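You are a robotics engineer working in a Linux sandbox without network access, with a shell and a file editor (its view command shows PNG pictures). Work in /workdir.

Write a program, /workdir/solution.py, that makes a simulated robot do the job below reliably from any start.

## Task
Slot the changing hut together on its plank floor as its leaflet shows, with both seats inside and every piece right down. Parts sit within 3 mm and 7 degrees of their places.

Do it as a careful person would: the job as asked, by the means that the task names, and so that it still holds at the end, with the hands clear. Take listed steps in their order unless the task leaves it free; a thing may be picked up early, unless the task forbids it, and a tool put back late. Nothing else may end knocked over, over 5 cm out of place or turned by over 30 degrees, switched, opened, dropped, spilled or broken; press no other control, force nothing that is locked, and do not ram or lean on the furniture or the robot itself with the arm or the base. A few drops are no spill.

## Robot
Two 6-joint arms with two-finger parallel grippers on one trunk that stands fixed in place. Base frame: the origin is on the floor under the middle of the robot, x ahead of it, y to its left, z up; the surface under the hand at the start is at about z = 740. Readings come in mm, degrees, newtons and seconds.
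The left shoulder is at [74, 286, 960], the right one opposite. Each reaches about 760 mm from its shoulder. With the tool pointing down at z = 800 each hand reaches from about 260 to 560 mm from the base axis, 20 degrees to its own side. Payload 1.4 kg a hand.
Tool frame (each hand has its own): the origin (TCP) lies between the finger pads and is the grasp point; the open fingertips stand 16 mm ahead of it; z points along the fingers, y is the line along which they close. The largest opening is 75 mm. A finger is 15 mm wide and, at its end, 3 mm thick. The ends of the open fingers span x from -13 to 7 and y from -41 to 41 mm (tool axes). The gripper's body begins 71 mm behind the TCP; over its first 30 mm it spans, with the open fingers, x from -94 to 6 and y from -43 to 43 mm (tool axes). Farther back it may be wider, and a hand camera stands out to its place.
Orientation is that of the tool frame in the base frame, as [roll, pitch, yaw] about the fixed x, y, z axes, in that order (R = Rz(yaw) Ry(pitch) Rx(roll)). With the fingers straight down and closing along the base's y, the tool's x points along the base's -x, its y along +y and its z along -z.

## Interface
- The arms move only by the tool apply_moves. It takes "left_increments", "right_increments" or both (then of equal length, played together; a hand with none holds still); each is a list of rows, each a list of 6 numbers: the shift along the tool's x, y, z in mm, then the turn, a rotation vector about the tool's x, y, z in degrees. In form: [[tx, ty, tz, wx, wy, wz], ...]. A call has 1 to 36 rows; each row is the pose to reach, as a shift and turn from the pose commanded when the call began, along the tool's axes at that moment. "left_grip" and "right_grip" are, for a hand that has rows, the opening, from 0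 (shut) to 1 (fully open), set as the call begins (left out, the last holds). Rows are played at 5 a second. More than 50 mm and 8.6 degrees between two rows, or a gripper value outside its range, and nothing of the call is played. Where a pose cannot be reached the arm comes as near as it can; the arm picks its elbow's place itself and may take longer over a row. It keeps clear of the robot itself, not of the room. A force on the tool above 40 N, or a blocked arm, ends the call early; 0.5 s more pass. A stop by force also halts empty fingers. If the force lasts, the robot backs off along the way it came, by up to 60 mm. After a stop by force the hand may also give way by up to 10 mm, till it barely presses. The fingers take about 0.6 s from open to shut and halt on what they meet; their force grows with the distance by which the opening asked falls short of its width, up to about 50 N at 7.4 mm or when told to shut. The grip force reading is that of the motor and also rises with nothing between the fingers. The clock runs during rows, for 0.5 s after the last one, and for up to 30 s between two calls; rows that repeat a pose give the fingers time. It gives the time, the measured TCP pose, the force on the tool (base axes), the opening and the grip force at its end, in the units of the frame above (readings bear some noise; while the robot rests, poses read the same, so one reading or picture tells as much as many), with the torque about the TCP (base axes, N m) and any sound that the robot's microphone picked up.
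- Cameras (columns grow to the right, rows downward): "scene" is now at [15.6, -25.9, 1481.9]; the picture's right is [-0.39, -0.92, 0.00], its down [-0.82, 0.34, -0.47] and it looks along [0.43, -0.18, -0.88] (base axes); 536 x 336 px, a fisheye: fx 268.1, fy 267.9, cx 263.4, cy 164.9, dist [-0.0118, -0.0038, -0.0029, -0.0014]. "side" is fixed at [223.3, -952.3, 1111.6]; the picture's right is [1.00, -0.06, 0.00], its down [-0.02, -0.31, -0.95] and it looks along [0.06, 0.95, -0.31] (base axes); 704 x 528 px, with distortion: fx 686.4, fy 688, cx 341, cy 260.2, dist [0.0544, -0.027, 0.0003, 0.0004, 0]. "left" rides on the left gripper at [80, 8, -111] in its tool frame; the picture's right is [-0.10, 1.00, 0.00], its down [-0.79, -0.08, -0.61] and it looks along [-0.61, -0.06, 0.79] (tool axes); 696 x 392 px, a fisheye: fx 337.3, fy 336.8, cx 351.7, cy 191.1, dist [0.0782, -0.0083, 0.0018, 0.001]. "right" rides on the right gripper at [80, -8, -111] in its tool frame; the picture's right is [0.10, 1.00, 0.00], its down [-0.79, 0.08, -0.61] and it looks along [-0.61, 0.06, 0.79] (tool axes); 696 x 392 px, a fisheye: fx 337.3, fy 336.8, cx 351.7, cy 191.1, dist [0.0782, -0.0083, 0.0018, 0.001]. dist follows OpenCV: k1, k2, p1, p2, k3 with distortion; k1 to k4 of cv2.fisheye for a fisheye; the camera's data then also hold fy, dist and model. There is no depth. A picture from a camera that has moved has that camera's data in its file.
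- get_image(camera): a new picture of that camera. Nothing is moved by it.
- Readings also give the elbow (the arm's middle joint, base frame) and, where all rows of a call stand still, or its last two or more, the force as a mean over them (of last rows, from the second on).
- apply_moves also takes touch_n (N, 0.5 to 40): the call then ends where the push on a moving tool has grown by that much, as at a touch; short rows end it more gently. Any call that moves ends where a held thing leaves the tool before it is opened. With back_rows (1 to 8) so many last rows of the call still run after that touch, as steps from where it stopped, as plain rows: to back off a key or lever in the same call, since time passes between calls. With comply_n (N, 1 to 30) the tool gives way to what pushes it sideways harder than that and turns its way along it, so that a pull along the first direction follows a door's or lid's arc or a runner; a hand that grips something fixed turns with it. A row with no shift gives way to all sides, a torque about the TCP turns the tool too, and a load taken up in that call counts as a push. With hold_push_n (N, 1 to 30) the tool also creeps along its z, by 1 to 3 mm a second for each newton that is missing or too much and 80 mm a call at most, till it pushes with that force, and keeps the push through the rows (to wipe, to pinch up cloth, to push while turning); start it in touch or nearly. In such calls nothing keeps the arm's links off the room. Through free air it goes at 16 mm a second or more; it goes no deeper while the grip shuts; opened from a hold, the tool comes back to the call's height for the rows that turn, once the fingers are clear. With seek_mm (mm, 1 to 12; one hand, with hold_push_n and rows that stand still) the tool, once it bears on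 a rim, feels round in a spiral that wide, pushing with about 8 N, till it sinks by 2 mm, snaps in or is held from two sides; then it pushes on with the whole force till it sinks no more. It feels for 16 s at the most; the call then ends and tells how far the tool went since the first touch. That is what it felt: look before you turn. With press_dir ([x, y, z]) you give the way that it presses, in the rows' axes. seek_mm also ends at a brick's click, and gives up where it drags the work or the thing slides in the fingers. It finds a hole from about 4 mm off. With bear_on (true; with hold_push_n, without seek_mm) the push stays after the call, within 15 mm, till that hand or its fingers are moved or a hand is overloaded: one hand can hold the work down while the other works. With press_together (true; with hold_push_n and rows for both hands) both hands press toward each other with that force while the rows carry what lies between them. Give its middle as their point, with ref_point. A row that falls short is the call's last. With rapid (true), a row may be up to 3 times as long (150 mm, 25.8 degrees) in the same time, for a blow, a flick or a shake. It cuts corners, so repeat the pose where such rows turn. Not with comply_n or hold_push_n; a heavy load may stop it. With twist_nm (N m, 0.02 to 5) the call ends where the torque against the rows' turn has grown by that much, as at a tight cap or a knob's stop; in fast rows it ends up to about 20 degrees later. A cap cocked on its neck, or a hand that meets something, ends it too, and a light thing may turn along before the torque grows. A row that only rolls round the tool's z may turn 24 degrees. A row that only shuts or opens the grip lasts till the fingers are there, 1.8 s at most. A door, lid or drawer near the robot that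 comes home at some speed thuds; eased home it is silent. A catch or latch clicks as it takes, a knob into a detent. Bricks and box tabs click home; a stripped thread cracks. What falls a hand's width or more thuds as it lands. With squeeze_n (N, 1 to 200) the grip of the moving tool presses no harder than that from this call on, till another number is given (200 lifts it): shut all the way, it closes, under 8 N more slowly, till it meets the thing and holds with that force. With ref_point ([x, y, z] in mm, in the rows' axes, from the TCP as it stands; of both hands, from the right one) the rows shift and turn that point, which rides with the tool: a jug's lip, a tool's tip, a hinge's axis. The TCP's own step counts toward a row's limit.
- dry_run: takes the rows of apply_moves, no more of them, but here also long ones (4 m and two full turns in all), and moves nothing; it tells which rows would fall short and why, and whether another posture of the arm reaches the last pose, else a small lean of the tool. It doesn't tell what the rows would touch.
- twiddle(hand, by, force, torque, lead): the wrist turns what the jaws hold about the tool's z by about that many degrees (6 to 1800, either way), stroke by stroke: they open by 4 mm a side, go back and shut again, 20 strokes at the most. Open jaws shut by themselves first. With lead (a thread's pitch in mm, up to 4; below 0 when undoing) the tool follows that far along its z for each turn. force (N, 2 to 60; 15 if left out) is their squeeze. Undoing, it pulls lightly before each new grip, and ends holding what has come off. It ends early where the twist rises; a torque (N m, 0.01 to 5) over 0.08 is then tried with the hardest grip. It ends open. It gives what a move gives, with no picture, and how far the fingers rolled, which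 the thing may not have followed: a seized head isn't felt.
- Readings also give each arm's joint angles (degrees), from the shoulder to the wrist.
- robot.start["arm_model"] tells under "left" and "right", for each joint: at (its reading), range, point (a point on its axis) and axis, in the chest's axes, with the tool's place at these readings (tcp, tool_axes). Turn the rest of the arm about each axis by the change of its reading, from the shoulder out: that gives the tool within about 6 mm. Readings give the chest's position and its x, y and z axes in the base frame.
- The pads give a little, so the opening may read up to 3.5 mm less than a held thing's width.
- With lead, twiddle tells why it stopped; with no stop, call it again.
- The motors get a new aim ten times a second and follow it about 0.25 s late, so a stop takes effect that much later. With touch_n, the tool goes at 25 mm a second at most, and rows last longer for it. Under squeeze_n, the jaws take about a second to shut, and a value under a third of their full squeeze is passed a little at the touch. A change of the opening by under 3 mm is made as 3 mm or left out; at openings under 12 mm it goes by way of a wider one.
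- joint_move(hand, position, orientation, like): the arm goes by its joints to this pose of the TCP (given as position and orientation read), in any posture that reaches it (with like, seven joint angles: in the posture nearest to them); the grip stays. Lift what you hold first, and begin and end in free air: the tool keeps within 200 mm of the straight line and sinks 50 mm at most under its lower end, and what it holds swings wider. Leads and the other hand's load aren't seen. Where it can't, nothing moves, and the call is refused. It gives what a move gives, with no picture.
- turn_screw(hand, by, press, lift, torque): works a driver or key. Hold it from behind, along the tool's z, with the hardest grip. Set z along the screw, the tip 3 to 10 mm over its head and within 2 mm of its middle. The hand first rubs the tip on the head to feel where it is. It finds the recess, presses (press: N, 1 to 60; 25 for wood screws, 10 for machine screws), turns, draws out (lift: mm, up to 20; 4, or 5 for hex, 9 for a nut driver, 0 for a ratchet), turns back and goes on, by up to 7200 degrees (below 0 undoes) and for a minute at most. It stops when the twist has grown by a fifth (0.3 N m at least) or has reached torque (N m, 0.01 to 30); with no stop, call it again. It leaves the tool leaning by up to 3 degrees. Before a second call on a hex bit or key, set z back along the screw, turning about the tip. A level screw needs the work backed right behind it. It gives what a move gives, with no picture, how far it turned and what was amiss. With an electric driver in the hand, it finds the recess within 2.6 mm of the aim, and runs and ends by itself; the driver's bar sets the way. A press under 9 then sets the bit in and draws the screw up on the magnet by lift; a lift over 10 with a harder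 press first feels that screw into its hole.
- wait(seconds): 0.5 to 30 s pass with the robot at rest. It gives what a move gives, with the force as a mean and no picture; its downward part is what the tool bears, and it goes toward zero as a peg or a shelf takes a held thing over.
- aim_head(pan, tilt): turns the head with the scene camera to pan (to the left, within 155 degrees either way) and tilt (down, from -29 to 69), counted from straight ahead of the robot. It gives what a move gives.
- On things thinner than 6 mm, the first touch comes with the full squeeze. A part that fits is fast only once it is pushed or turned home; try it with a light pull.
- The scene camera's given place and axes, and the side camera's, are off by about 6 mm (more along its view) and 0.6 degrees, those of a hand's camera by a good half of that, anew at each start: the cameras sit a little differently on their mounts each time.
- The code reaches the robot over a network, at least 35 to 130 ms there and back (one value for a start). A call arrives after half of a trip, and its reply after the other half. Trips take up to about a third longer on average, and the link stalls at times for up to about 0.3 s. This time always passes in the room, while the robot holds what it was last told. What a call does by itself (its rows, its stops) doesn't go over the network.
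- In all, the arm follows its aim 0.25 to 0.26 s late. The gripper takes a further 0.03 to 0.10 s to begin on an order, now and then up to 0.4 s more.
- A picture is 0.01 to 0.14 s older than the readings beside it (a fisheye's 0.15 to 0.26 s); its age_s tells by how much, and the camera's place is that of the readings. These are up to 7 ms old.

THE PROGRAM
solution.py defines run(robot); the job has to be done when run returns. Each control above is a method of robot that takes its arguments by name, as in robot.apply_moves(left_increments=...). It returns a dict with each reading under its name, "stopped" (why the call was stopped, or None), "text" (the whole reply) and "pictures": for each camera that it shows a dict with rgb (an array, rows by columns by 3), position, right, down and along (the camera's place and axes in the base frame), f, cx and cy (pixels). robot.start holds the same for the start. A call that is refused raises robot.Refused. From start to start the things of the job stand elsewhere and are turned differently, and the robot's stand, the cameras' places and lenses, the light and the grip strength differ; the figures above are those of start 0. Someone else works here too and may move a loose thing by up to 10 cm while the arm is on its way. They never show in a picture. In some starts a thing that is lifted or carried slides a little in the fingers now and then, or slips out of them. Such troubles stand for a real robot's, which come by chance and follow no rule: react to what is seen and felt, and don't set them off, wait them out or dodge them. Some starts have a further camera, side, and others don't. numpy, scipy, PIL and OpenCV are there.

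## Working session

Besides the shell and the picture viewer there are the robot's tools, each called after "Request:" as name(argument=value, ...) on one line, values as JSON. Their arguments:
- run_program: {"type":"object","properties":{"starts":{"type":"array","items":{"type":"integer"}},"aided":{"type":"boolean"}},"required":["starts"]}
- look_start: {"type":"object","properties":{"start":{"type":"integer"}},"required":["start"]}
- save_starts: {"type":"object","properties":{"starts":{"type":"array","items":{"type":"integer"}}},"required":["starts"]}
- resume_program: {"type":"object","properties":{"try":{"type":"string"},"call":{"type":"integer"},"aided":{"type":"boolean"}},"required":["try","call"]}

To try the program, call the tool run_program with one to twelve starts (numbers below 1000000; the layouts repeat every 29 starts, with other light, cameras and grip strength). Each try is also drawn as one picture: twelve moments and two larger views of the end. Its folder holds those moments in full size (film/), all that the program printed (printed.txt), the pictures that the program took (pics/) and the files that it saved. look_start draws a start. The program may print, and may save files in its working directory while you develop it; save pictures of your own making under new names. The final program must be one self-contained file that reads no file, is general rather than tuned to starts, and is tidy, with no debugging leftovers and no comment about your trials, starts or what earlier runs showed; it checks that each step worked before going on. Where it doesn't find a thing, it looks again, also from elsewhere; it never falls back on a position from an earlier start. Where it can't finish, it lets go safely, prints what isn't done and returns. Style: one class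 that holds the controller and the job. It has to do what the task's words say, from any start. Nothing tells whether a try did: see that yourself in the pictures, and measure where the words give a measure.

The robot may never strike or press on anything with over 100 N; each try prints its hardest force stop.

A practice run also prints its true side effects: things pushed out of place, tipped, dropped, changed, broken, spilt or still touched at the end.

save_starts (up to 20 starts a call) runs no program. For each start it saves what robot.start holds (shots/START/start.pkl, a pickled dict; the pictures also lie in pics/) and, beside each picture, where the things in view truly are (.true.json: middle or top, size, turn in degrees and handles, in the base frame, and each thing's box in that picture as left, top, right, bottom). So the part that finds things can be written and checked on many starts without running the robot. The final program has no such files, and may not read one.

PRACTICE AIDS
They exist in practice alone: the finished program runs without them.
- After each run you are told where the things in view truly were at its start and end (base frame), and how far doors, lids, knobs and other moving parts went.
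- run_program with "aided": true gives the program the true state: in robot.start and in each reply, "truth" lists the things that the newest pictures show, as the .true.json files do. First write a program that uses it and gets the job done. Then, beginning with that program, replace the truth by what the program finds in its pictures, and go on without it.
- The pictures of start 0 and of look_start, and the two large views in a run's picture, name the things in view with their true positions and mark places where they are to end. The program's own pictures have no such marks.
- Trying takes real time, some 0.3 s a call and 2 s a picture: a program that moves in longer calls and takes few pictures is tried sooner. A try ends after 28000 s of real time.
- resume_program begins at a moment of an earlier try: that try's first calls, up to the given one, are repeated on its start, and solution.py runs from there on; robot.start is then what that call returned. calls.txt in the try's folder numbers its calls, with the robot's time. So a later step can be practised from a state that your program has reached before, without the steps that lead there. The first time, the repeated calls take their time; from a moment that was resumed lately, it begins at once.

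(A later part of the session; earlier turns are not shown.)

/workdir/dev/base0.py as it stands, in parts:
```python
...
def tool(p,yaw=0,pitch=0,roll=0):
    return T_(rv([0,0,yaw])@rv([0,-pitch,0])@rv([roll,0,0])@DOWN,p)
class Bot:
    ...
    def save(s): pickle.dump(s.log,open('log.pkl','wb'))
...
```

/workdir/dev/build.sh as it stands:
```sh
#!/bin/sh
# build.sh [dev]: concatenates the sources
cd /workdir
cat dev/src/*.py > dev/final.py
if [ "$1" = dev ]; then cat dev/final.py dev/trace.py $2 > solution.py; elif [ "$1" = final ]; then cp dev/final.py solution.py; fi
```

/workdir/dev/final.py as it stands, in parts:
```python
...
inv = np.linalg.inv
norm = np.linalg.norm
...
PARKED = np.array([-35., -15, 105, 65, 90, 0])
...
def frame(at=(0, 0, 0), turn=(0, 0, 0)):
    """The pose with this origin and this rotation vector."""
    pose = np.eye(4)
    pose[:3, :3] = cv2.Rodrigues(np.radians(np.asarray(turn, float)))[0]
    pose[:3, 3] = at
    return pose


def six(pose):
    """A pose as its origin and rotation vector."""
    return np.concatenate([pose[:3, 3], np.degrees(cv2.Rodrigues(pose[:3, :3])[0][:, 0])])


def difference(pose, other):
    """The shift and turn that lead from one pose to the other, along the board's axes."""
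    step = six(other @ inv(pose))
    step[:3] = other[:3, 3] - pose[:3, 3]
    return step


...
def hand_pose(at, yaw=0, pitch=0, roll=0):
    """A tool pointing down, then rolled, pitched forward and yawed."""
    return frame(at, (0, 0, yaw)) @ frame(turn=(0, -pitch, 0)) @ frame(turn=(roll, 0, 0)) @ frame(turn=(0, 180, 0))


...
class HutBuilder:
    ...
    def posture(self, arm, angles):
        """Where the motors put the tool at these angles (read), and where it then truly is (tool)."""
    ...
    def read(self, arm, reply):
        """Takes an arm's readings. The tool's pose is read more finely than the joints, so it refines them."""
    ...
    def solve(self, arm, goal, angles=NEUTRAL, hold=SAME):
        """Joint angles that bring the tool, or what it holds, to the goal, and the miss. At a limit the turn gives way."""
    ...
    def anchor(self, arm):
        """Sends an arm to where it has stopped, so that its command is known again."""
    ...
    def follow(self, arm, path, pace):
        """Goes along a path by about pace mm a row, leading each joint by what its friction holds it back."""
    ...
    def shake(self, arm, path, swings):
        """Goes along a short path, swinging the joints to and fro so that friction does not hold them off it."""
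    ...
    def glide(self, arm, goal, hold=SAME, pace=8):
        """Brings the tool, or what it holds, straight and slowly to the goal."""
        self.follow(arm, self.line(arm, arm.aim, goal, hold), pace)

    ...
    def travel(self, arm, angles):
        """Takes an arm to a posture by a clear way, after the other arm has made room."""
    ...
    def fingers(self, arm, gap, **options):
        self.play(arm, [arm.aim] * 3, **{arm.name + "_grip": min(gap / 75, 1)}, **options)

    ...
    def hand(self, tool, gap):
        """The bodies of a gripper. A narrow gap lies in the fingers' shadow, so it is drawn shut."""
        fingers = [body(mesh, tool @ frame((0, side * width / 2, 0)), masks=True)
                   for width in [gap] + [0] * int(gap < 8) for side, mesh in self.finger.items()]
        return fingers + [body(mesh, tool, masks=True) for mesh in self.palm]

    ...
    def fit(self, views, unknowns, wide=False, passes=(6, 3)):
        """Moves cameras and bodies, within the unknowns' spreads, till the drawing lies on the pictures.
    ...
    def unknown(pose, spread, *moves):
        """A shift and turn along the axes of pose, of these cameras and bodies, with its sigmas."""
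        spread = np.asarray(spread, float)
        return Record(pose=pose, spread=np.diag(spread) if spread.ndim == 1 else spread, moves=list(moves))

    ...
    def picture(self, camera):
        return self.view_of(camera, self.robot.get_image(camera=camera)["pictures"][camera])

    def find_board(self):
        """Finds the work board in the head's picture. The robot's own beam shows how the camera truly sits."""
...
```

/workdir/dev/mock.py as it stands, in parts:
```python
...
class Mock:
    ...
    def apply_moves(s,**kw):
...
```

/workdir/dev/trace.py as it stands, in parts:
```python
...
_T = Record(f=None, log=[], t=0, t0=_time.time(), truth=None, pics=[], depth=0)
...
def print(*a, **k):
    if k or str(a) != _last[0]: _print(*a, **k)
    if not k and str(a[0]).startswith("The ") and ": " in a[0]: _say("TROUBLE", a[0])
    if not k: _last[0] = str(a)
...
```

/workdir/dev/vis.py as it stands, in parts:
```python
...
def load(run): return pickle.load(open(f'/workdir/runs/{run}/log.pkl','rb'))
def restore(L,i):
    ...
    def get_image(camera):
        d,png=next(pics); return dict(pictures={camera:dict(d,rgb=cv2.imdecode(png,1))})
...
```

View /tmp/v.png

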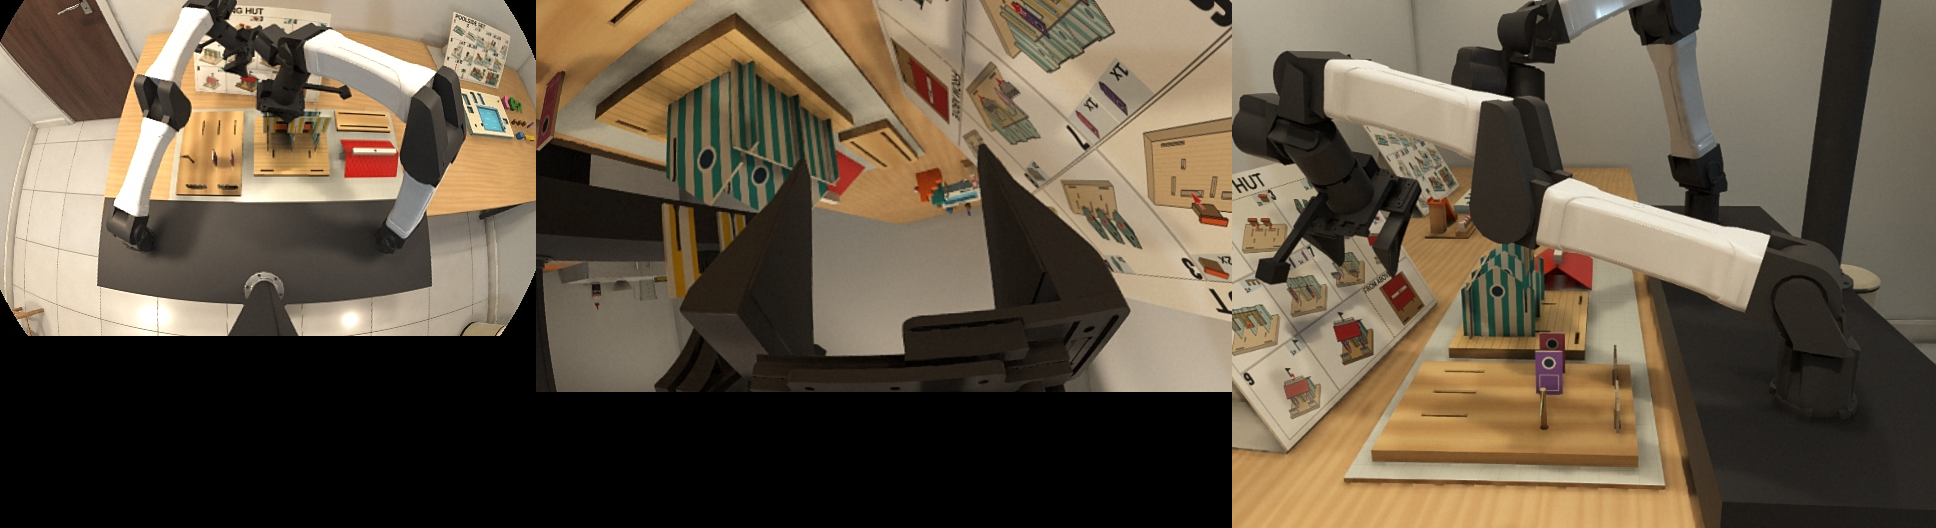

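```bash
cd /workdir; dev/build.sh dev >/dev/null; sed -n 1,60p dev/vis.py; python3 - <<'E'
import pickle, numpy as np, sys
sys.path.insert(0,'dev')
from scipy.spatial.transform import Rotation as R
import final as F
np.set_printoptions(precision=1,suppress=True,linewidth=220)
D=pickle.load(open('runs/022_start46/log.pkl','rb')); L=D['log']
c={e['n']:e for e in L if e['kind']=='call'}
def pose(r,s):
    p=F.frame(r[s+'_position']); p[:3,:3]=R.from_euler('xyz',r[s+'_orientation'],degrees=True).as_matrix(); return p
row=lambda n: F.frame(c[n]['args']['left_increments'][-1][:3],c[n]['args']['left_increments'][-1][3:])
end=pose(c[248]['r'],'left'); st=end@np.linalg.inv(row(248))
print('implied start vs reading 243',F.difference(pose(c[243]['r'],'left'),st))
aim=pose(c[242]['r'],'left')@row(243)
print('aim vs reading',F.difference(pose(c[243]['r'],'left'),aim))
print(D['start']['arm_model']['left']['range'])
rows=c[243]['args']['left_increments']
for r in rows[-8:]:
    print(F.difference(pose(c[243]['r'],'left'),pose(c[242]['r'],'left')@F.frame(r[:3],r[3:])))
E
```

```text
# vis.py RUN look#[l|r][:x0,y0,x1,y1] ... : pictures of looks, re-fitted, beside the drawing
import sys,os,pickle
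os.environ['OMP_NUM_THREADS']='1'
exec(open('/workdir/dev/final.py').read())
np.set_printoptions(precision=1, suppress=True, linewidth=200, floatmode="fixed")
def load(run): return pickle.load(open(f'/workdir/runs/{run}/log.pkl','rb'))
def restore(L,i):
    e=L['log'][i]; pics=iter(L['pics'][e['pic']:])
    def get_image(camera):
        d,png=next(pics); return dict(pictures={camera:dict(d,rgb=cv2.imdecode(png,1))})
    b=HutBuilder(Record(start=L['start'],get_image=get_image)); s=e['state']
    b.base=b.beam.pose=s['base']
    old=len(s['parts'])<len(b.parts)
    for p,(pose,loose,*m) in zip(b.parts[old:],s['parts']):
        p.pose,p.loose=pose,loose; p.seen=m[0] if m else pose is not None
        if m: p.goals=m[1]
    e=dict(e,part=[i+old for i in e['part']])
    for a,d in zip(b.arms,s['arms']):
        vars(a).update(d); a.part=b.parts[d['part'][0]+old] if d['part'] else None
    return b,e
def relook(L,i):
    b,e=restore(L,i)
    arms=[b.arms[n=='right'] for n in e['arms']]
    return b,b.look(arms,b.parts[e['part'][0]] if e['part'] else None,e['spread'],e['improve'])
if __name__=='__main__':
    L=load(sys.argv[1]); rows=[]; both='-d' in sys.argv
    for a in [x for x in sys.argv[2:] if x[0]!='-']:
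        a,_,crop=a.partition(':'); cam=a[-1]; i=int(a[:-1])
        if both:
            b,views=relook(L,i); v=[v for v in views if v.camera[0]==cam][0]; ims=[v.rgb,v.drawing]
        else:
            e=L['log'][i]; ims=[cv2.imdecode(L['pics'][e['pic']+[n[0] for n in e['arms']].index(cam)][1],1)]
        for im in ims:
            if crop: x0,y0,x1,y1=map(int,crop.split(',')); im=cv2.resize(im[y0:y1,x0:x1],(696,392),interpolation=cv2.INTER_CUBIC)
            im=im.copy(); cv2.putText(im,a,(4,14),0,.5,(255,255,0)); rows.append(im)
    if len(rows)%2: rows.append(rows[0]*0)
    cv2.imwrite('/tmp/v.png',np.vstack([np.hstack(rows[i:i+2]) for i in range(0,len(rows),2)])[...,::-1])
implied start vs reading 243 [ -6.3   1.9 -24.3   1.    3.9  -0.1]
aim vs reading [-45.2  16.2 -30.5   4.6  12.8  -0.1]
[[-148.0, 173.0], [-88.0, 118.0], [0.0, 0.0], [2.0, 175.0], [-88.0, 88.0], [2.0, 178.0], [-118.0, 118.0]]
[-42.4 110.3  -5.2   6.8  19.7  19.9]
[-41.3  86.  -13.5   6.4  18.3  14.6]
[-42.   61.3 -22.    5.9  16.9   9.3]
[-44.4  36.4 -30.9   5.3  15.5   4. ]
[-47.2  18.9 -37.2   4.8  14.4   0.3]
[-48.7  11.4 -40.    4.5  14.   -1.2]
[-48.7  11.4 -40.    4.5  14.   -1.2]
[-45.2  16.2 -30.5   4.6  12.8  -0.1]
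```

```bash
cd /workdir; cat dev/build.sh; cat > dev/e13.py <<'E'
def dev_run(b):
    L, R = b.arms
    for arm in b.arms:
        b.follow(arm, list(np.linspace(arm.aim, PARKED, 20)), 28)
    def show(tag, arm):
        print(tag, 'joints', arm.aim - arm.angles, 'off', difference(b.posture(arm, arm.angles).read, b.posture(arm, arm.aim).read), _T.last[arm.name + '_wrist_force'])
    b.shake(L, [L.aim, L.aim], 3); show('parked', L)
    b.shake(R, [R.aim, R.aim], 3); show('parked R', R)
    b.find_board()
    # press on the table, left of the board
    up = b.solve(L, hand_pose((-30, 430, 60), 0, 10))[0]
    b.travel(L, up); b.fingers(L, 0)
    b.shake(L, [L.aim, L.aim], 3); show('up', L)
    for depth in 15, 25, 32, 40, 50:
        b.glide(L, hand_pose((-30, 430, -6 - depth), 0, 10)); show(f'press {depth}', L)
        b.fingers(L, 0); show(f'   again', L)
        b.glide(L, hand_pose((-30, 430, 60), 0, 10))
        b.shake(L, [L.aim, L.aim], 3); show('   up', L)
        b.anchor(L); b.shake(L, [L.aim, L.aim], 3); show('   anchored', L)
    b.travel(L, PARKED); b.fingers(L, 75)
    for j5, j6 in (52, -83), (52, 0), (90, -83), (70, -83), (40, -83), (52, -50), (128, 83):
        q = np.array([-20, 10, 60, 55, j5, j6.__float__()])
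        b.follow(L, list(np.linspace(L.aim, q, 20)), 28)
        q2 = q + (0, 0, 0, 28, 0, 0)
        b.follow(L, list(np.linspace(L.aim, q2, 20)), 28); show(f'wrist {j5} {j6}', L)
        b.anchor(L)
E
dev/build.sh dev dev/e13.py
```

```text
#!/bin/sh
# build.sh [dev]: concatenates the sources
cd /workdir
cat dev/src/*.py > dev/final.py
if [ "$1" = dev ]; then cat dev/final.py dev/trace.py $2 > solution.py; elif [ "$1" = final ]; then cp dev/final.py solution.py; fi
```

Request:
run_program(starts=[0])

```text
start 0: the program crashed; ended at 100 s after 29 calls; force stops 1, the hardest at 45 N; side effects: none; picture: runs/024_start0/film.png
truly, at the start (base frame, mm): cabin seat middle [229.0, -201.0, 760.0], turned -138.0 degrees; cabin seat middle [215.0, -405.0, 760.0], turned -90.0 degrees; striped gable middle [420.0, 40.0, 809.0], turned 0.0 degrees; striped gable middle [420.0, 90.0, 809.0], turned 0.0 degrees; striped gable middle [420.0, 140.0, 809.0], turned 0.0 degrees; plain cabin wall middle [475.0, -375.0, 787.0], turned -90.0 degrees; doorway wall middle [428.0, -375.0, 787.0], turned -90.0 degrees; pink cabin door middle [305.0, 40.0, 783.0], turned 0.0 degrees; purple cabin door middle [305.0, 90.0, 783.0], turned 0.0 degrees; picket fence middle [225.0, 50.0, 772.0], turned -90.0 degrees; picket fence middle [225.0, 140.0, 772.0], turned -90.0 degrees; cabin roof middle [322.0, -375.0, 776.0], turned -90.0 degrees; pennant flag middle [305.0, 175.0, 779.0], turned 90.0 degrees; hut work board middle [340.0, -130.0, 750.0], turned -90.0 degrees; plank floor middle [360.0, -130.0, 754.0], turned -90.0 degrees; changing hut leaflet middle [660.0, -63.0, 873.0], turned -83.0 degrees
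truly, at the end (base frame, mm): cabin seat middle [229.0, -201.0, 760.0], turned -138.0 degrees; cabin seat middle [215.0, -405.0, 760.0], turned -90.0 degrees; striped gable middle [420.0, 40.0, 809.0], turned 0.0 degrees; striped gable middle [420.0, 90.0, 809.0], turned 0.0 degrees; striped gable middle [420.0, 140.0, 809.0], turned 0.0 degrees; plain cabin wall middle [475.0, -375.0, 787.0], turned -90.0 degrees; doorway wall middle [428.0, -375.0, 787.0], turned -90.0 degrees; pink cabin door middle [305.0, 40.0, 783.0], turned 0.0 degrees; purple cabin door middle [305.0, 90.0, 783.0], turned 0.0 degrees; picket fence middle [225.0, 50.0, 772.0], turned -90.0 degrees; picket fence middle [225.0, 140.0, 772.0], turned -90.0 degrees; cabin roof middle [322.0, -375.0, 776.0], turned -90.0 degrees; pennant flag middle [305.0, 175.0, 779.0], turned 90.0 degrees; hut work board middle [340.0, -130.0, 750.0], turned -90.0 degrees; tower staircase middle [475.0, -650.0, 775.0], turned -90.0 degrees; plank floor middle [360.0, -130.0, 754.0], turned -90.0 degrees
0  0.1] off [  4.3   0.1 -13.1   0.0  -1.0   0.1] [-4.8, -0.9, 16.4]
   again joints [-0.0  2.8  0.4 -4.1  0.0  0.1] off [  4.3   0.1 -13.1   0.0  -1.0   0.1] [-4.7, -1.0, 15.2]
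   up joints [ 0.0 -0.3 -0.2  0.1 -0.1  0.0] off [ 1.7 -0.4  2.2 -0.1 -0.4 -0.0] [0.2, -0.3, -0.6]
   anchored joints [-0.0 -0.1 -0.2 -0.0 -0.2 -0.1] off [ 1.7 -0.4  1.1 -0.2 -0.3 -0.1] [0.2, 0.1, -0.7]
press 25 joints [-0.1  4.4  1.2 -7.0 -0.3 -0.1] off [  3.8  -0.4 -22.2  -0.3  -1.4  -0.1] [-4.5, 0.7, 26.4]
   again joints [-0.1  4.4  1.2 -7.0 -0.3 -0.1] off [  3.8  -0.4 -22.2  -0.3  -1.4  -0.1] [-4.6, 0.3, 26.8]
   up joints [ 0.2 -0.3 -0.1 -0.1  0.1  0.3] off [ 2.1 -1.1  1.5  0.0 -0.5  0.0] [0.5, -0.5, -0.3]
   anchored joints [ 0.1  0.3 -0.5 -0.0  0.0  0.1] off [ 3.1 -0.4  0.6  0.0 -0.3 -0.0] [0.2, -0.9, 0.7]
press 32 joints [ 0.1  5.4  1.3 -8.7  0.0  0.3] off [  6.1  -0.7 -26.7   0.0  -2.0   0.1] [-6.1, 0.6, 32.8]
   again joints [ 0.1  5.5  1.3 -8.8  0.0  0.3] off [  5.8  -0.4 -27.1  -0.0  -2.0   0.2] [-6.1, -0.7, 32.3]
   up joints [ 0.1 -0.1 -0.2  0.1  0.0 -0.0] off [ 1.2 -0.6  1.1  0.0 -0.2 -0.2] [0.7, 1.1, -0.7]
   anchored joints [-0.0 -0.2  0.1 -0.0  0.1 -0.0] off [ 0.0  0.3  0.7  0.1 -0.2  0.0] [3.9, 0.2, -0.8]
Traceback (most recent call last):
  File "solution.py", line 1741, in run
    (globals().get("dev_run") or _dev_build)(b)
    ~~~~~~~~~~~~~~~~~~~~~~~~~~~~~~~~~~~~~~~~^^^
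  File "solution.py", line 1762, in dev_run
    b.glide(L, hand_pose((-30, 430, -6 - depth), 0, 10)); show(f'press {depth}', L)
    ~~~~~~~^^^^^^^^^^^^^^^^^^^^^^^^^^^^^^^^^^^^^^^^^^^^^
  File "solution.py", line 1677, in g
    r = f(self, *a, **k)
  File "solution.py", line 918, in glide
    self.follow(arm, self.line(arm, arm.aim, goal, hold), pace)
    ~~~~~~~~~~~^^^^^^^^^^^^^^^^^^^^^^^^^^^^^^^^^^^^^^^^^^^^^^^^
  File "solution.py", line 897, in follow
    self.play(arm, rows + [rows[-1], path[-1]])
    ~~~~~~~~~^^^^^^^^^^^^^^^^^^^^^^^^^^^^^^^^^^
  File "solution.py", line 866, in play
    raise Trouble(f"the {arm.name} arm stopped short ({reply['stopped'] or 'out of reach'})")
RuntimeError: the left arm stopped short (stopped in row 16 (left hand): the force on the tool passed its limit at 45 N (the readings are from after the stop); the commanded pose is now the measured one)
```

```bash
cd /workdir; cat > dev/e13.py <<'E'
def dev_run(b):
    L, R = b.arms
    for arm in b.arms:
        b.follow(arm, list(np.linspace(arm.aim, PARKED, 20)), 28)
    def show(tag, arm):
        print(tag, 'joints', arm.aim - arm.angles, 'off', difference(b.posture(arm, arm.angles).read, b.posture(arm, arm.aim).read), _T.last[arm.name + '_wrist_force'], _T.last[arm.name + '_wrist_torque'])
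    b.shake(L, [L.aim, L.aim], 3); show('parked', L)
    b.shake(R, [R.aim, R.aim], 3); show('parked R', R)
    for j2, j3, j5, j6 in (10, 60, 52, -83), (40, 27, 52, -83), (40, 27, 90, 0), (10, 60, 40, -83):
        q = np.array([-10, j2, j3, 55, j5, j6 * 1.])
        b.follow(L, list(np.linspace(L.aim, q, 20)), 28); show(f'before {j2} {j3} {j5} {j6}', L)
        q2 = q + (0, 0, 0, 25, 0, 0)
        b.follow(L, list(np.linspace(L.aim, q2, 20)), 28); show(f'   wrist', L)
        b.follow(L, list(np.linspace(L.aim, q, 20)), 28); show(f'   back', L)
        b.anchor(L)
E
dev/build.sh dev dev/e13.py
```

```text
(no output)
```

Request:
run_program(starts=[0])

```text
start 0: the program ran to its end; ended at 59 s after 20 calls; force stops 0; side effects: none; picture: runs/025_start0/film.png
truly, at the start (base frame, mm): cabin seat middle [229.0, -201.0, 760.0], turned -138.0 degrees; cabin seat middle [215.0, -405.0, 760.0], turned -90.0 degrees; striped gable middle [420.0, 40.0, 809.0], turned 0.0 degrees; striped gable middle [420.0, 90.0, 809.0], turned 0.0 degrees; striped gable middle [420.0, 140.0, 809.0], turned 0.0 degrees; plain cabin wall middle [475.0, -375.0, 787.0], turned -90.0 degrees; doorway wall middle [428.0, -375.0, 787.0], turned -90.0 degrees; pink cabin door middle [305.0, 40.0, 783.0], turned 0.0 degrees; purple cabin door middle [305.0, 90.0, 783.0], turned 0.0 degrees; picket fence middle [225.0, 50.0, 772.0], turned -90.0 degrees; picket fence middle [225.0, 140.0, 772.0], turned -90.0 degrees; cabin roof middle [322.0, -375.0, 776.0], turned -90.0 degrees; pennant flag middle [305.0, 175.0, 779.0], turned 90.0 degrees; hut work board middle [340.0, -130.0, 750.0], turned -90.0 degrees; plank floor middle [360.0, -130.0, 754.0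], turned -90.0 degrees; changing hut leaflet middle [660.0, -63.0, 873.0], turned -83.0 degrees
truly, at the end (base frame, mm): cabin seat middle [229.0, -201.0, 760.0], turned -138.0 degrees; cabin seat middle [215.0, -405.0, 760.0], turned -90.0 degrees; striped gable middle [420.0, 40.0, 809.0], turned 0.0 degrees; striped gable middle [420.0, 90.0, 809.0], turned 0.0 degrees; striped gable middle [420.0, 140.0, 809.0], turned 0.0 degrees; plain cabin wall middle [475.0, -375.0, 787.0], turned -90.0 degrees; doorway wall middle [428.0, -375.0, 787.0], turned -90.0 degrees; pink cabin door middle [305.0, 40.0, 783.0], turned 0.0 degrees; purple cabin door middle [305.0, 90.0, 783.0], turned 0.0 degrees; picket fence middle [225.0, 50.0, 772.0], turned -90.0 degrees; picket fence middle [225.0, 140.0, 772.0], turned -90.0 degrees; cabin roof middle [322.0, -375.0, 776.0], turned -90.0 degrees; pennant flag middle [305.0, 175.0, 779.0], turned 90.0 degrees; tower staircase middle [475.0, -650.0, 775.0], turned -90.0 degrees; slide tower middle [475.0, -730.0, 781.0], turned -90.0 degrees; plank floor middle [360.0, -130.0, 754.0], turned -90.0 degrees
parked joints [ 0.1 -0.0 -0.5  0.0  0.0  0.2] off [ 1.5  0.2  2.6  0.2 -0.4  0.0] [0.1, 0.4, -1.1] [-0.01, 0.04, -0.03]
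parked R joints [-0.3 -0.2  0.0  0.0  0.0 -0.2] off [-1.3 -1.2  0.8 -0.2 -0.1 -0.2] [-0.2, 0.5, -1.1] [0.0, 0.01, 0.02]
before 10 60 52 -83 joints [ 0.1  0.1 -0.2  0.0 -0.2 -0.3] off [ 0.5 -1.1  0.7  0.1 -0.2 -0.4] [1.2, 0.9, 1.6] [-0.05, 0.05, 0.06]
   wrist joints [ 0.1  0.1 -0.2 -0.3 -0.3 -0.3] off [ 1.6 -1.0  1.6 -0.0 -0.6 -0.4] [-4.2, -1.6, -5.3] [0.03, -0.01, 0.04]
   back joints [ 0.1  0.1 -0.1 -0.4 -0.2 -0.3] off [ 1.2 -1.1  1.5  0.2 -0.5 -0.4] [1.6, 0.7, 2.6] [-0.02, 0.1, 0.04]
before 40 27 52 -83 joints [ 0.0  0.1 -0.4  1.2 -0.0 -0.1] off [-2.5 -0.7 -2.1 -0.1  0.8 -0.1] [3.3, 1.2, 1.6] [0.04, -0.07, 0.0]
   wrist joints [ 0.1 -0.1 -0.8  0.6 -0.1 -0.1] off [-1.7 -1.1  4.1  0.0 -0.3 -0.2] [-5.1, -1.7, -4.9] [0.04, -0.11, 0.0]
   back joints [-0.0 -0.1 -1.2  0.8 -0.0 -0.1] off [-2.6 -0.4  7.1  0.2 -0.6 -0.0] [0.3, 1.0, 0.1] [0.01, 0.03, -0.01]
before 40 27 90 0 joints [ 0.0 -0.2  0.3 -0.4  0.1  0.4] off [ 0.5  0.0  1.1 -0.2 -0.3  0.3] [5.4, 1.5, 4.1] [0.03, 0.07, -0.06]
   wrist joints [ 0.0 -0.1  0.8 -0.1  0.0  0.3] off [-0.6 -0.6 -3.1 -0.3  0.5  0.3] [-6.5, -1.0, -3.5] [0.03, -0.07, -0.04]
   back joints [-0.0  0.1 -0.1  0.5  0.1  0.3] off [-1.1  0.0 -1.9 -0.3  0.5  0.3] [0.3, 0.7, 1.0] [0.03, -0.05, -0.03]
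before 10 60 40 -83 joints [ 0.2 -0.3 -0.1 -1.1 -0.2 -0.2] off [ 1.1 -1.7  6.2  0.3 -1.6 -0.4] [-1.7, -0.8, -2.9] [-0.01, 0.12, 0.09]
   wrist joints [ 0.2 -0.3 -0.1 -0.6 -0.2 -0.0] off [ 0.9 -1.5  3.9 -0.0 -1.1 -0.3] [0.2, -0.9, -0.5] [0.01, 0.07, 0.06]
   back joints [-0.0 -0.3  0.2 -0.7 -0.2  0.1] off [-0.0 -0.3  3.1 -0.0 -0.7 -0.1] [-2.4, -0.7, -3.0] [-0.01, 0.02, -0.04]
```

```bash
cd /workdir; cat > /tmp/q.py <<'E'
exec(open('/workdir/dev/vis.py').read().split("if __name__")[0])
L=load('022_start46')
b,e=restore(L,210)
arm=b.arms[0]
print('read',six(b.posture(arm,arm.angles).read),'\ntool',six(arm.tool),'\naim',six(b.posture(arm,arm.aim).tool))
print('cam',(arm.tool@arm.mount)[:3,3], 'cam at aim',(b.posture(arm,arm.aim).tool@arm.mount)[:3,3])
print('joints',b.posture(arm,arm.angles).points)
print('rjoints',b.posture(b.arms[1],b.arms[1].angles).points)
print('errors',arm.errors)
view=b.picture('left')
parts=[p for p in b.parts if p.pose is not None]
res=[]
for d in (-12,-8,-4,0,4,8,12):
    q=arm.angles+(0,0,0,d,0,0); t=b.posture(arm,q).tool
    view.pose=t@arm.mount; hand=b.hand(t,75)
    b.board.weight=1
    for p in parts: p.weight=1 if p is not b.arms[1].part else 0
    u=b.unknown(t,(6,6,6,2,2,2),view,*hand)
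    b.fit([(view,[b.board,b.beam]+parts+hand)],[u],True,(8,4,3))
    print(d,b.board.score,b.floor.score,difference(arm.tool,u.pose),view.pose[:3,3])
E
python3 /tmp/q.py
```

```text
read [224.7 105.1 222.3 113.8  74.0 -22.1] 
tool [226.8 121.5 209.8 113.0  79.9 -28.6] 
aim [182.0 136.5 188.3 115.9  89.7 -39.5]
cam [253.8 248.9 236.3] cam at aim [215.1 261.9 217.6]
joints [[-298.1  379.2  159.5]
 [-279.4  371.8  200.4]
 [ -71.4  291.6  341.7]
 [ 149.6  206.4  428.4]
 [ 215.1  181.4  382.5]
 [ 187.5  168.7  339.1]]
rjoints [[-299.3 -220.8  157.8]
 [-283.8 -208.3  198.8]
 [-208.7 -147.6  444.4]
 [ -14.3   10.8  416.8]
 [  24.6   42.6  349.6]
 [  -6.8   27.5  309.7]]
errors [-1.5  0.2  0.4  4.5 -1.9  1.8  0.0 -0.0 -0.1 -0.3  0.0  0.0  0.0  0.0 -0.1  0.1 -0.1 -0.4 19.5 -0.2  0.7 -0.1 -0.9 -0.6  0.6  0.1 -2.2 -0.0 -0.1 -0.1]
-12 0.06896551724137931 0.0625 [ 33.2 -10.1  27.6  -3.1 -11.1  -4.1] [291.1 238.1 262.7]
-8 0.08090614886731391 0.08362369337979095 [ 15.4 -21.6  -1.7  -1.1  -2.1  -3.6] [276.2 225.8 233.4]
-4 0.07967032967032966 0.1976284584980237 [17.0  5.6  4.0  3.2 -1.5 -4.0] [278.7 250.6 248.2]
0 0.17894736842105263 0.10283687943262411 [ -5.2   0.4 -13.8   2.7   6.4   4.3] [242.2 249.8 225.8]
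4 0.4171597633136095 0.31629392971246006 [-22.4   5.0 -14.6   7.8   5.1  -2.6] [240.1 247.9 235.8]
8 0.425531914893617 0.3173076923076923 [-22.4   4.8 -15.0   7.8   5.1  -2.6] [240.0 247.7 235.5]
12 0.7411003236245954 0.31347962382445144 [-20.1  13.3 -34.7   8.5  10.7  -1.8] [243.6 256.3 214.2]
```

```bash
cd /workdir; cat > /tmp/q.py <<'E'
exec(open('/workdir/dev/vis.py').read().split("if __name__")[0])
L=load('022_start46')
b,e=restore(L,210)
arm=b.arms[0]
rows=[e for e in L['log'] if e['kind']=='call' and e['n']==243][0]['args']['left_increments']
chunks=[]
prev=np.eye(4)
for i in range(0,30,3):
    chunks.append([six(inv(prev)@frame(r[:3],r[3:])).tolist() for r in rows[i:i+3]]); prev=frame(rows[i+2][:3],rows[i+2][3:])
# expected joints
q=PARKED; P=b.posture(arm,PARKED).read; exp=[]
arm.errors*=0; arm.rest_error*=0
for i,r in enumerate(rows):
    q=b.solve(arm,P@frame(r[:3],r[3:]),q)[0]
    if i%3==2: exp.append(np.round(q,1).tolist())
open('/workdir/solution.py','w').write(f'''
def run(robot):
    for rows,q in zip({chunks!r},{exp!r}):
        r=robot.apply_moves(left_increments=rows)
        print(q,r["left_joint angles"],r["left_wrist_force"],r["left_wrist_torque"],r["stopped"])
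        robot.get_image(camera="side")
''')
E
python3 /tmp/q.py
```

```text
(no output)
```

Request:
resume_program(try="022_start46", call=242)

```text
start 46: the program ran to its end; ended at 649 s after 20 calls; force stops 1, the hardest at 40 N; side effects: hut front is still touched; picture: runs/026_start46/film.png
truly, at the start (base frame, mm): cabin seat middle [209.0, -211.0, 760.0], turned 146.0 degrees; cabin seat middle [224.0, -415.0, 760.0], turned 0.0 degrees; striped gable middle [420.0, 90.0, 809.0], turned 0.0 degrees; striped gable middle [420.0, 140.0, 809.0], turned 0.0 degrees; striped gable middle [420.0, 190.0, 809.0], turned 0.0 degrees; plain cabin wall middle [475.0, -325.0, 787.0], turned -90.0 degrees; doorway wall middle [428.0, -325.0, 787.0], turned -90.0 degrees; pink cabin door middle [305.0, 90.0, 783.0], turned 0.0 degrees; purple cabin door middle [305.0, 140.0, 783.0], turned 0.0 degrees; picket fence middle [225.0, 100.0, 772.0], turned -90.0 degrees; picket fence middle [225.0, 190.0, 772.0], turned -90.0 degrees; cabin roof middle [322.0, -325.0, 776.0], turned -90.0 degrees; pennant flag middle [305.0, 225.0, 779.0], turned 90.0 degrees; plank floor middle [360.0, -80.0, 754.0], turned -90.0 degrees; hut work board middle [340.0, -80.0, 750.0], turned -90.0 degrees; changing hut leaflet middle [647.0, 18.0, 873.0], turned -97.0 degrees
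truly, at the end (base frame, mm): cabin seat middle [410.0, -46.0, 765.0], turned -91.0 degrees; cabin seat middle [410.0, -115.0, 765.0], turned -90.0 degrees; striped gable middle [390.0, -150.0, 811.0], turned 0.0 degrees; striped gable middle [390.0, -80.0, 811.0], turned 0.0 degrees; striped gable middle [390.0, -10.0, 811.0], turned 0.0 degrees; plain cabin wall middle [430.0, -80.0, 800.0], turned -90.0 degrees; doorway wall middle [348.0, -80.0, 899.0], turned -90.0 degrees; pink cabin door middle [305.0, 90.0, 783.0], turned 0.0 degrees; purple cabin door middle [305.0, 140.0, 783.0], turned 0.0 degrees; picket fence middle [225.0, 100.0, 772.0], turned -90.0 degrees; picket fence middle [225.0, 190.0, 772.0], turned -90.0 degrees; cabin roof middle [322.0, -325.0, 776.0], turned -90.0 degrees; pennant flag middle [305.0, 226.0, 778.0], turned 90.0 degrees; changing hut leaflet middle [647.0, 18.0, 873.0], turned -97.0 degrees; plank floor middle [360.0, -80.0, 754.0], turned -90.0 degrees; hut work board middle [340.0, -80.0, 750.0], turned -90.0 degrees
[-30.4, -8.8, 98.4, 66.9, 86.4, -6.9] [-30.7, -9.3, 0.0, 99.5, 66.1, 87.0, -6.2] [-3.8, -2.2, -5.3] [0.1, -0.05, 0.08] None
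[-24.1, -0.5, 89.6, 68.5, 82.1, -16.2] [-24.6, -1.3, 0.0, 90.7, 67.5, 82.8, -15.2] [-3.6, -3.3, -5.3] [0.08, -0.02, 0.11] None
[-17.8, 7.9, 80.7, 70.1, 77.7, -25.5] [-18.1, 7.2, 0.0, 81.9, 69.1, 78.7, -24.4] [-4.6, -1.9, -5.7] [0.09, -0.01, 0.05] None
[-11.4, 16.4, 71.9, 71.7, 73.4, -34.9] [-11.6, 15.4, 0.0, 73.0, 70.8, 74.3, -33.9] [-6.5, -1.1, -5.3] [0.09, 0.01, 0.07] None
[-5.0, 24.9, 62.9, 73.4, 68.9, -44.4] [-5.1, 23.9, 0.0, 63.8, 72.5, 69.8, -43.4] [-9.1, -1.3, -4.9] [0.05, -0.03, 0.07] None
[1.5, 33.4, 53.9, 75.0, 64.5, -54.0] [1.4, 32.4, 0.0, 54.7, 74.4, 65.6, -52.7] [-10.2, -0.5, -5.2] [0.12, -0.05, 0.06] None
[8.0, 42.1, 44.8, 76.7, 60.0, -63.7] [7.9, 41.9, 0.0, 44.4, 76.6, 60.9, -62.7] [-11.1, 1.3, -4.3] [0.08, -0.02, 0.07] None
[14.6, 50.8, 35.6, 78.4, 55.5, -73.5] [14.6, 50.2, 0.0, 36.2, 74.8, 56.7, -72.2] [-13.1, 2.3, -6.0] [0.02, -0.47, 0.06] None
[20.7, 58.8, 27.1, 79.9, 51.3, -82.4] [20.8, 57.9, 0.0, 26.8, 70.0, 52.5, -81.3] [-12.8, 1.3, -6.2] [-0.34, -1.11, 0.08] None
[21.0, 58.2, 27.0, 79.4, 51.6, -82.7] [20.9, 60.9, 0.0, 30.5, 68.5, 52.3, -82.4] [7.3, -2.7, -2.2] [0.0, -0.03, -0.03] stopped in row 2 (left hand): the force on the tool passed its limit at 40 N (the readings are from after the stop); the commanded pose is now the measured one
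```

```bash
cd /workdir; python3 - <<'E'
from PIL import Image
import glob
fs=sorted(glob.glob('runs/026_start46/pics/*.png'))[-4:]
o=Image.new('RGB',(1600,1200))
for k,f in enumerate(fs):
    o.paste(Image.open(f).crop((0,0,400,300)).resize((800,600),Image.BICUBIC),(800*(k%2),600*(k//2)))
o.save('/tmp/v.png')
E
```

```text
(no output)
```

View /tmp/v.png

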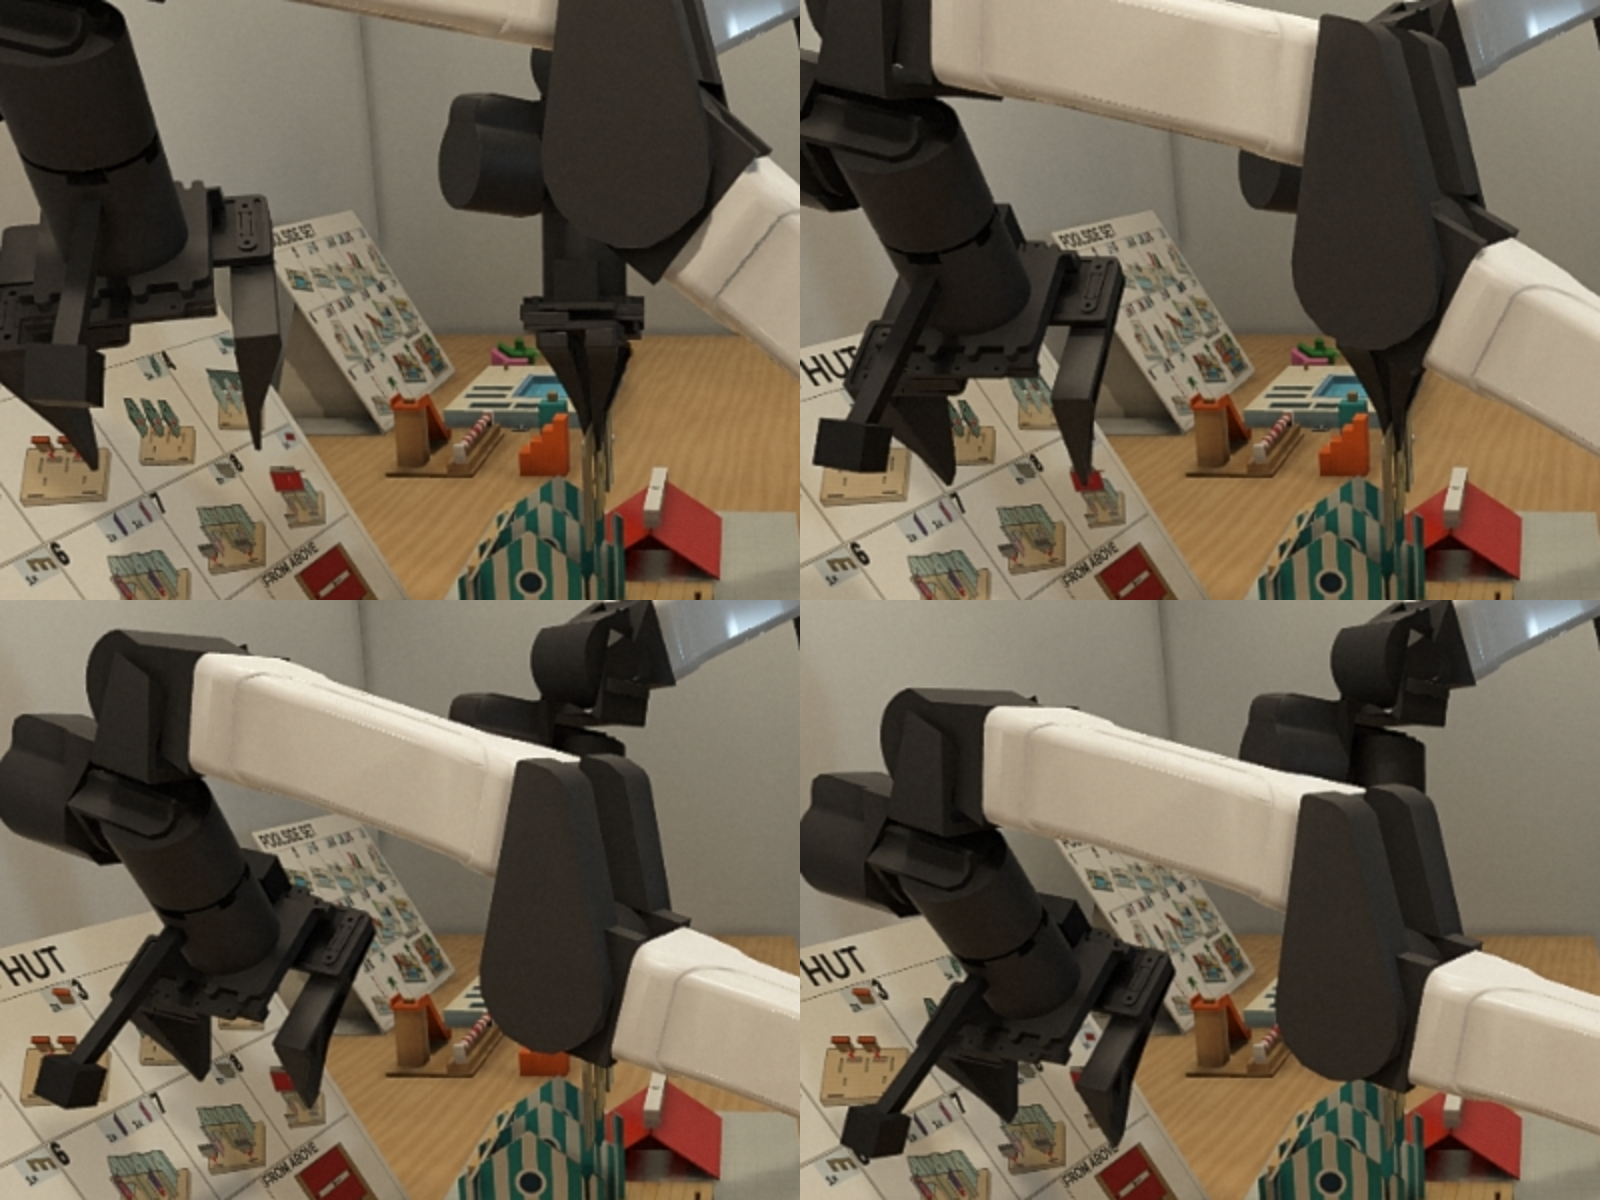

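```bash
cd /workdir; cat > dev/chain.py <<'E'
import pickle, numpy as np, sys
sys.path.insert(0,'/workdir/dev')
from scipy.spatial.transform import Rotation as R
import final as F
np.set_printoptions(precision=1,suppress=True,linewidth=220,floatmode='fixed')
def pose(r,s):
    p=F.frame(r[s+'_position']); p[:3,:3]=R.from_euler('xyz',r[s+'_orientation'],degrees=True).as_matrix(); return p
for run in sys.argv[1:]:
  D=pickle.load(open(f'/workdir/runs/{run}/log.pkl','rb')); L=D['log']
  for s in 'left','right':
    C=pose(D['start'],s); out=[]
    for e in L:
        if e['kind']!='call': continue
        a=e['args']
        if e['name']=='joint_move' and a['hand']==s:
            C=F.frame(a['position']); C[:3,:3]=R.from_euler('xyz',a['orientation'],degrees=True).as_matrix()
        rows=a.get(s+'_increments')
        if rows:
            C=C@F.frame(rows[-1][:3],rows[-1][3:])
            if len(rows)>17 and np.linalg.norm(rows[-1][:3])>80: out.append((e['n'],F.difference(C,pose(e['r'],s))))
    k=max(len(out)//5,1)
    print(run,s)
    for i in range(0,len(out)-2,k):
        d=np.array([o[1] for o in out[i:i+k]]); print('  ',out[i][0],np.median(d,0))
E
python3 dev/chain.py 022_start46 022_start45
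```

```text
022_start46 left
   5 [-0.7  0.5 -0.4  0.1  0.3 -0.0]
   99 [-0.2 -0.3 -1.4 -0.2  0.1 -0.1]
   187 [14.8 -6.0 -3.7 -1.8 -4.2  0.0]
   255 [ 28.4 -11.1 -42.1  -2.7  -8.4  -0.1]
   463 [-0.5 -0.1 -1.5  0.0  0.3  0.1]
022_start46 right
   24 [-2.2 -0.2 -1.2 -0.1  0.5  0.1]
   114 [-0.2 -0.0 -1.4  0.1  0.3 -0.1]
   185 [-1.1  0.0 -1.7 -0.0  0.5  0.2]
   256 [-1.5  0.3 -2.6 -0.5  0.8  0.3]
   409 [-1.0  1.3 -2.9 -0.4  0.9  0.4]
   450 [-5.7 -1.9 -4.3 -0.7  0.9  0.4]
022_start45 left
   28 [-0.4  0.9 -0.1  0.3  0.2 -0.2]
   82 [-0.7 -0.3  0.3 -0.1  0.3  0.1]
   222 [-0.4  0.1 -0.6  0.1  0.2  0.1]
   274 [-1.3  0.2 -1.0 -0.1  0.4  0.1]
   344 [-1.6  2.0 -0.1  0.5  0.3  0.3]
022_start45 right
   2 [-0.9 -1.1 -0.9 -0.2  0.4 -0.1]
   70 [-1.2 -1.5 -1.1 -0.3  0.2 -0.1]
   163 [-0.2 -1.1 -1.3 -0.2  0.2  0.1]
   243 [-0.5 -0.5 -1.8 -0.2  0.2 -0.1]
   327 [-0.4 -0.4 -1.3 -0.1  0.3  0.0]
```

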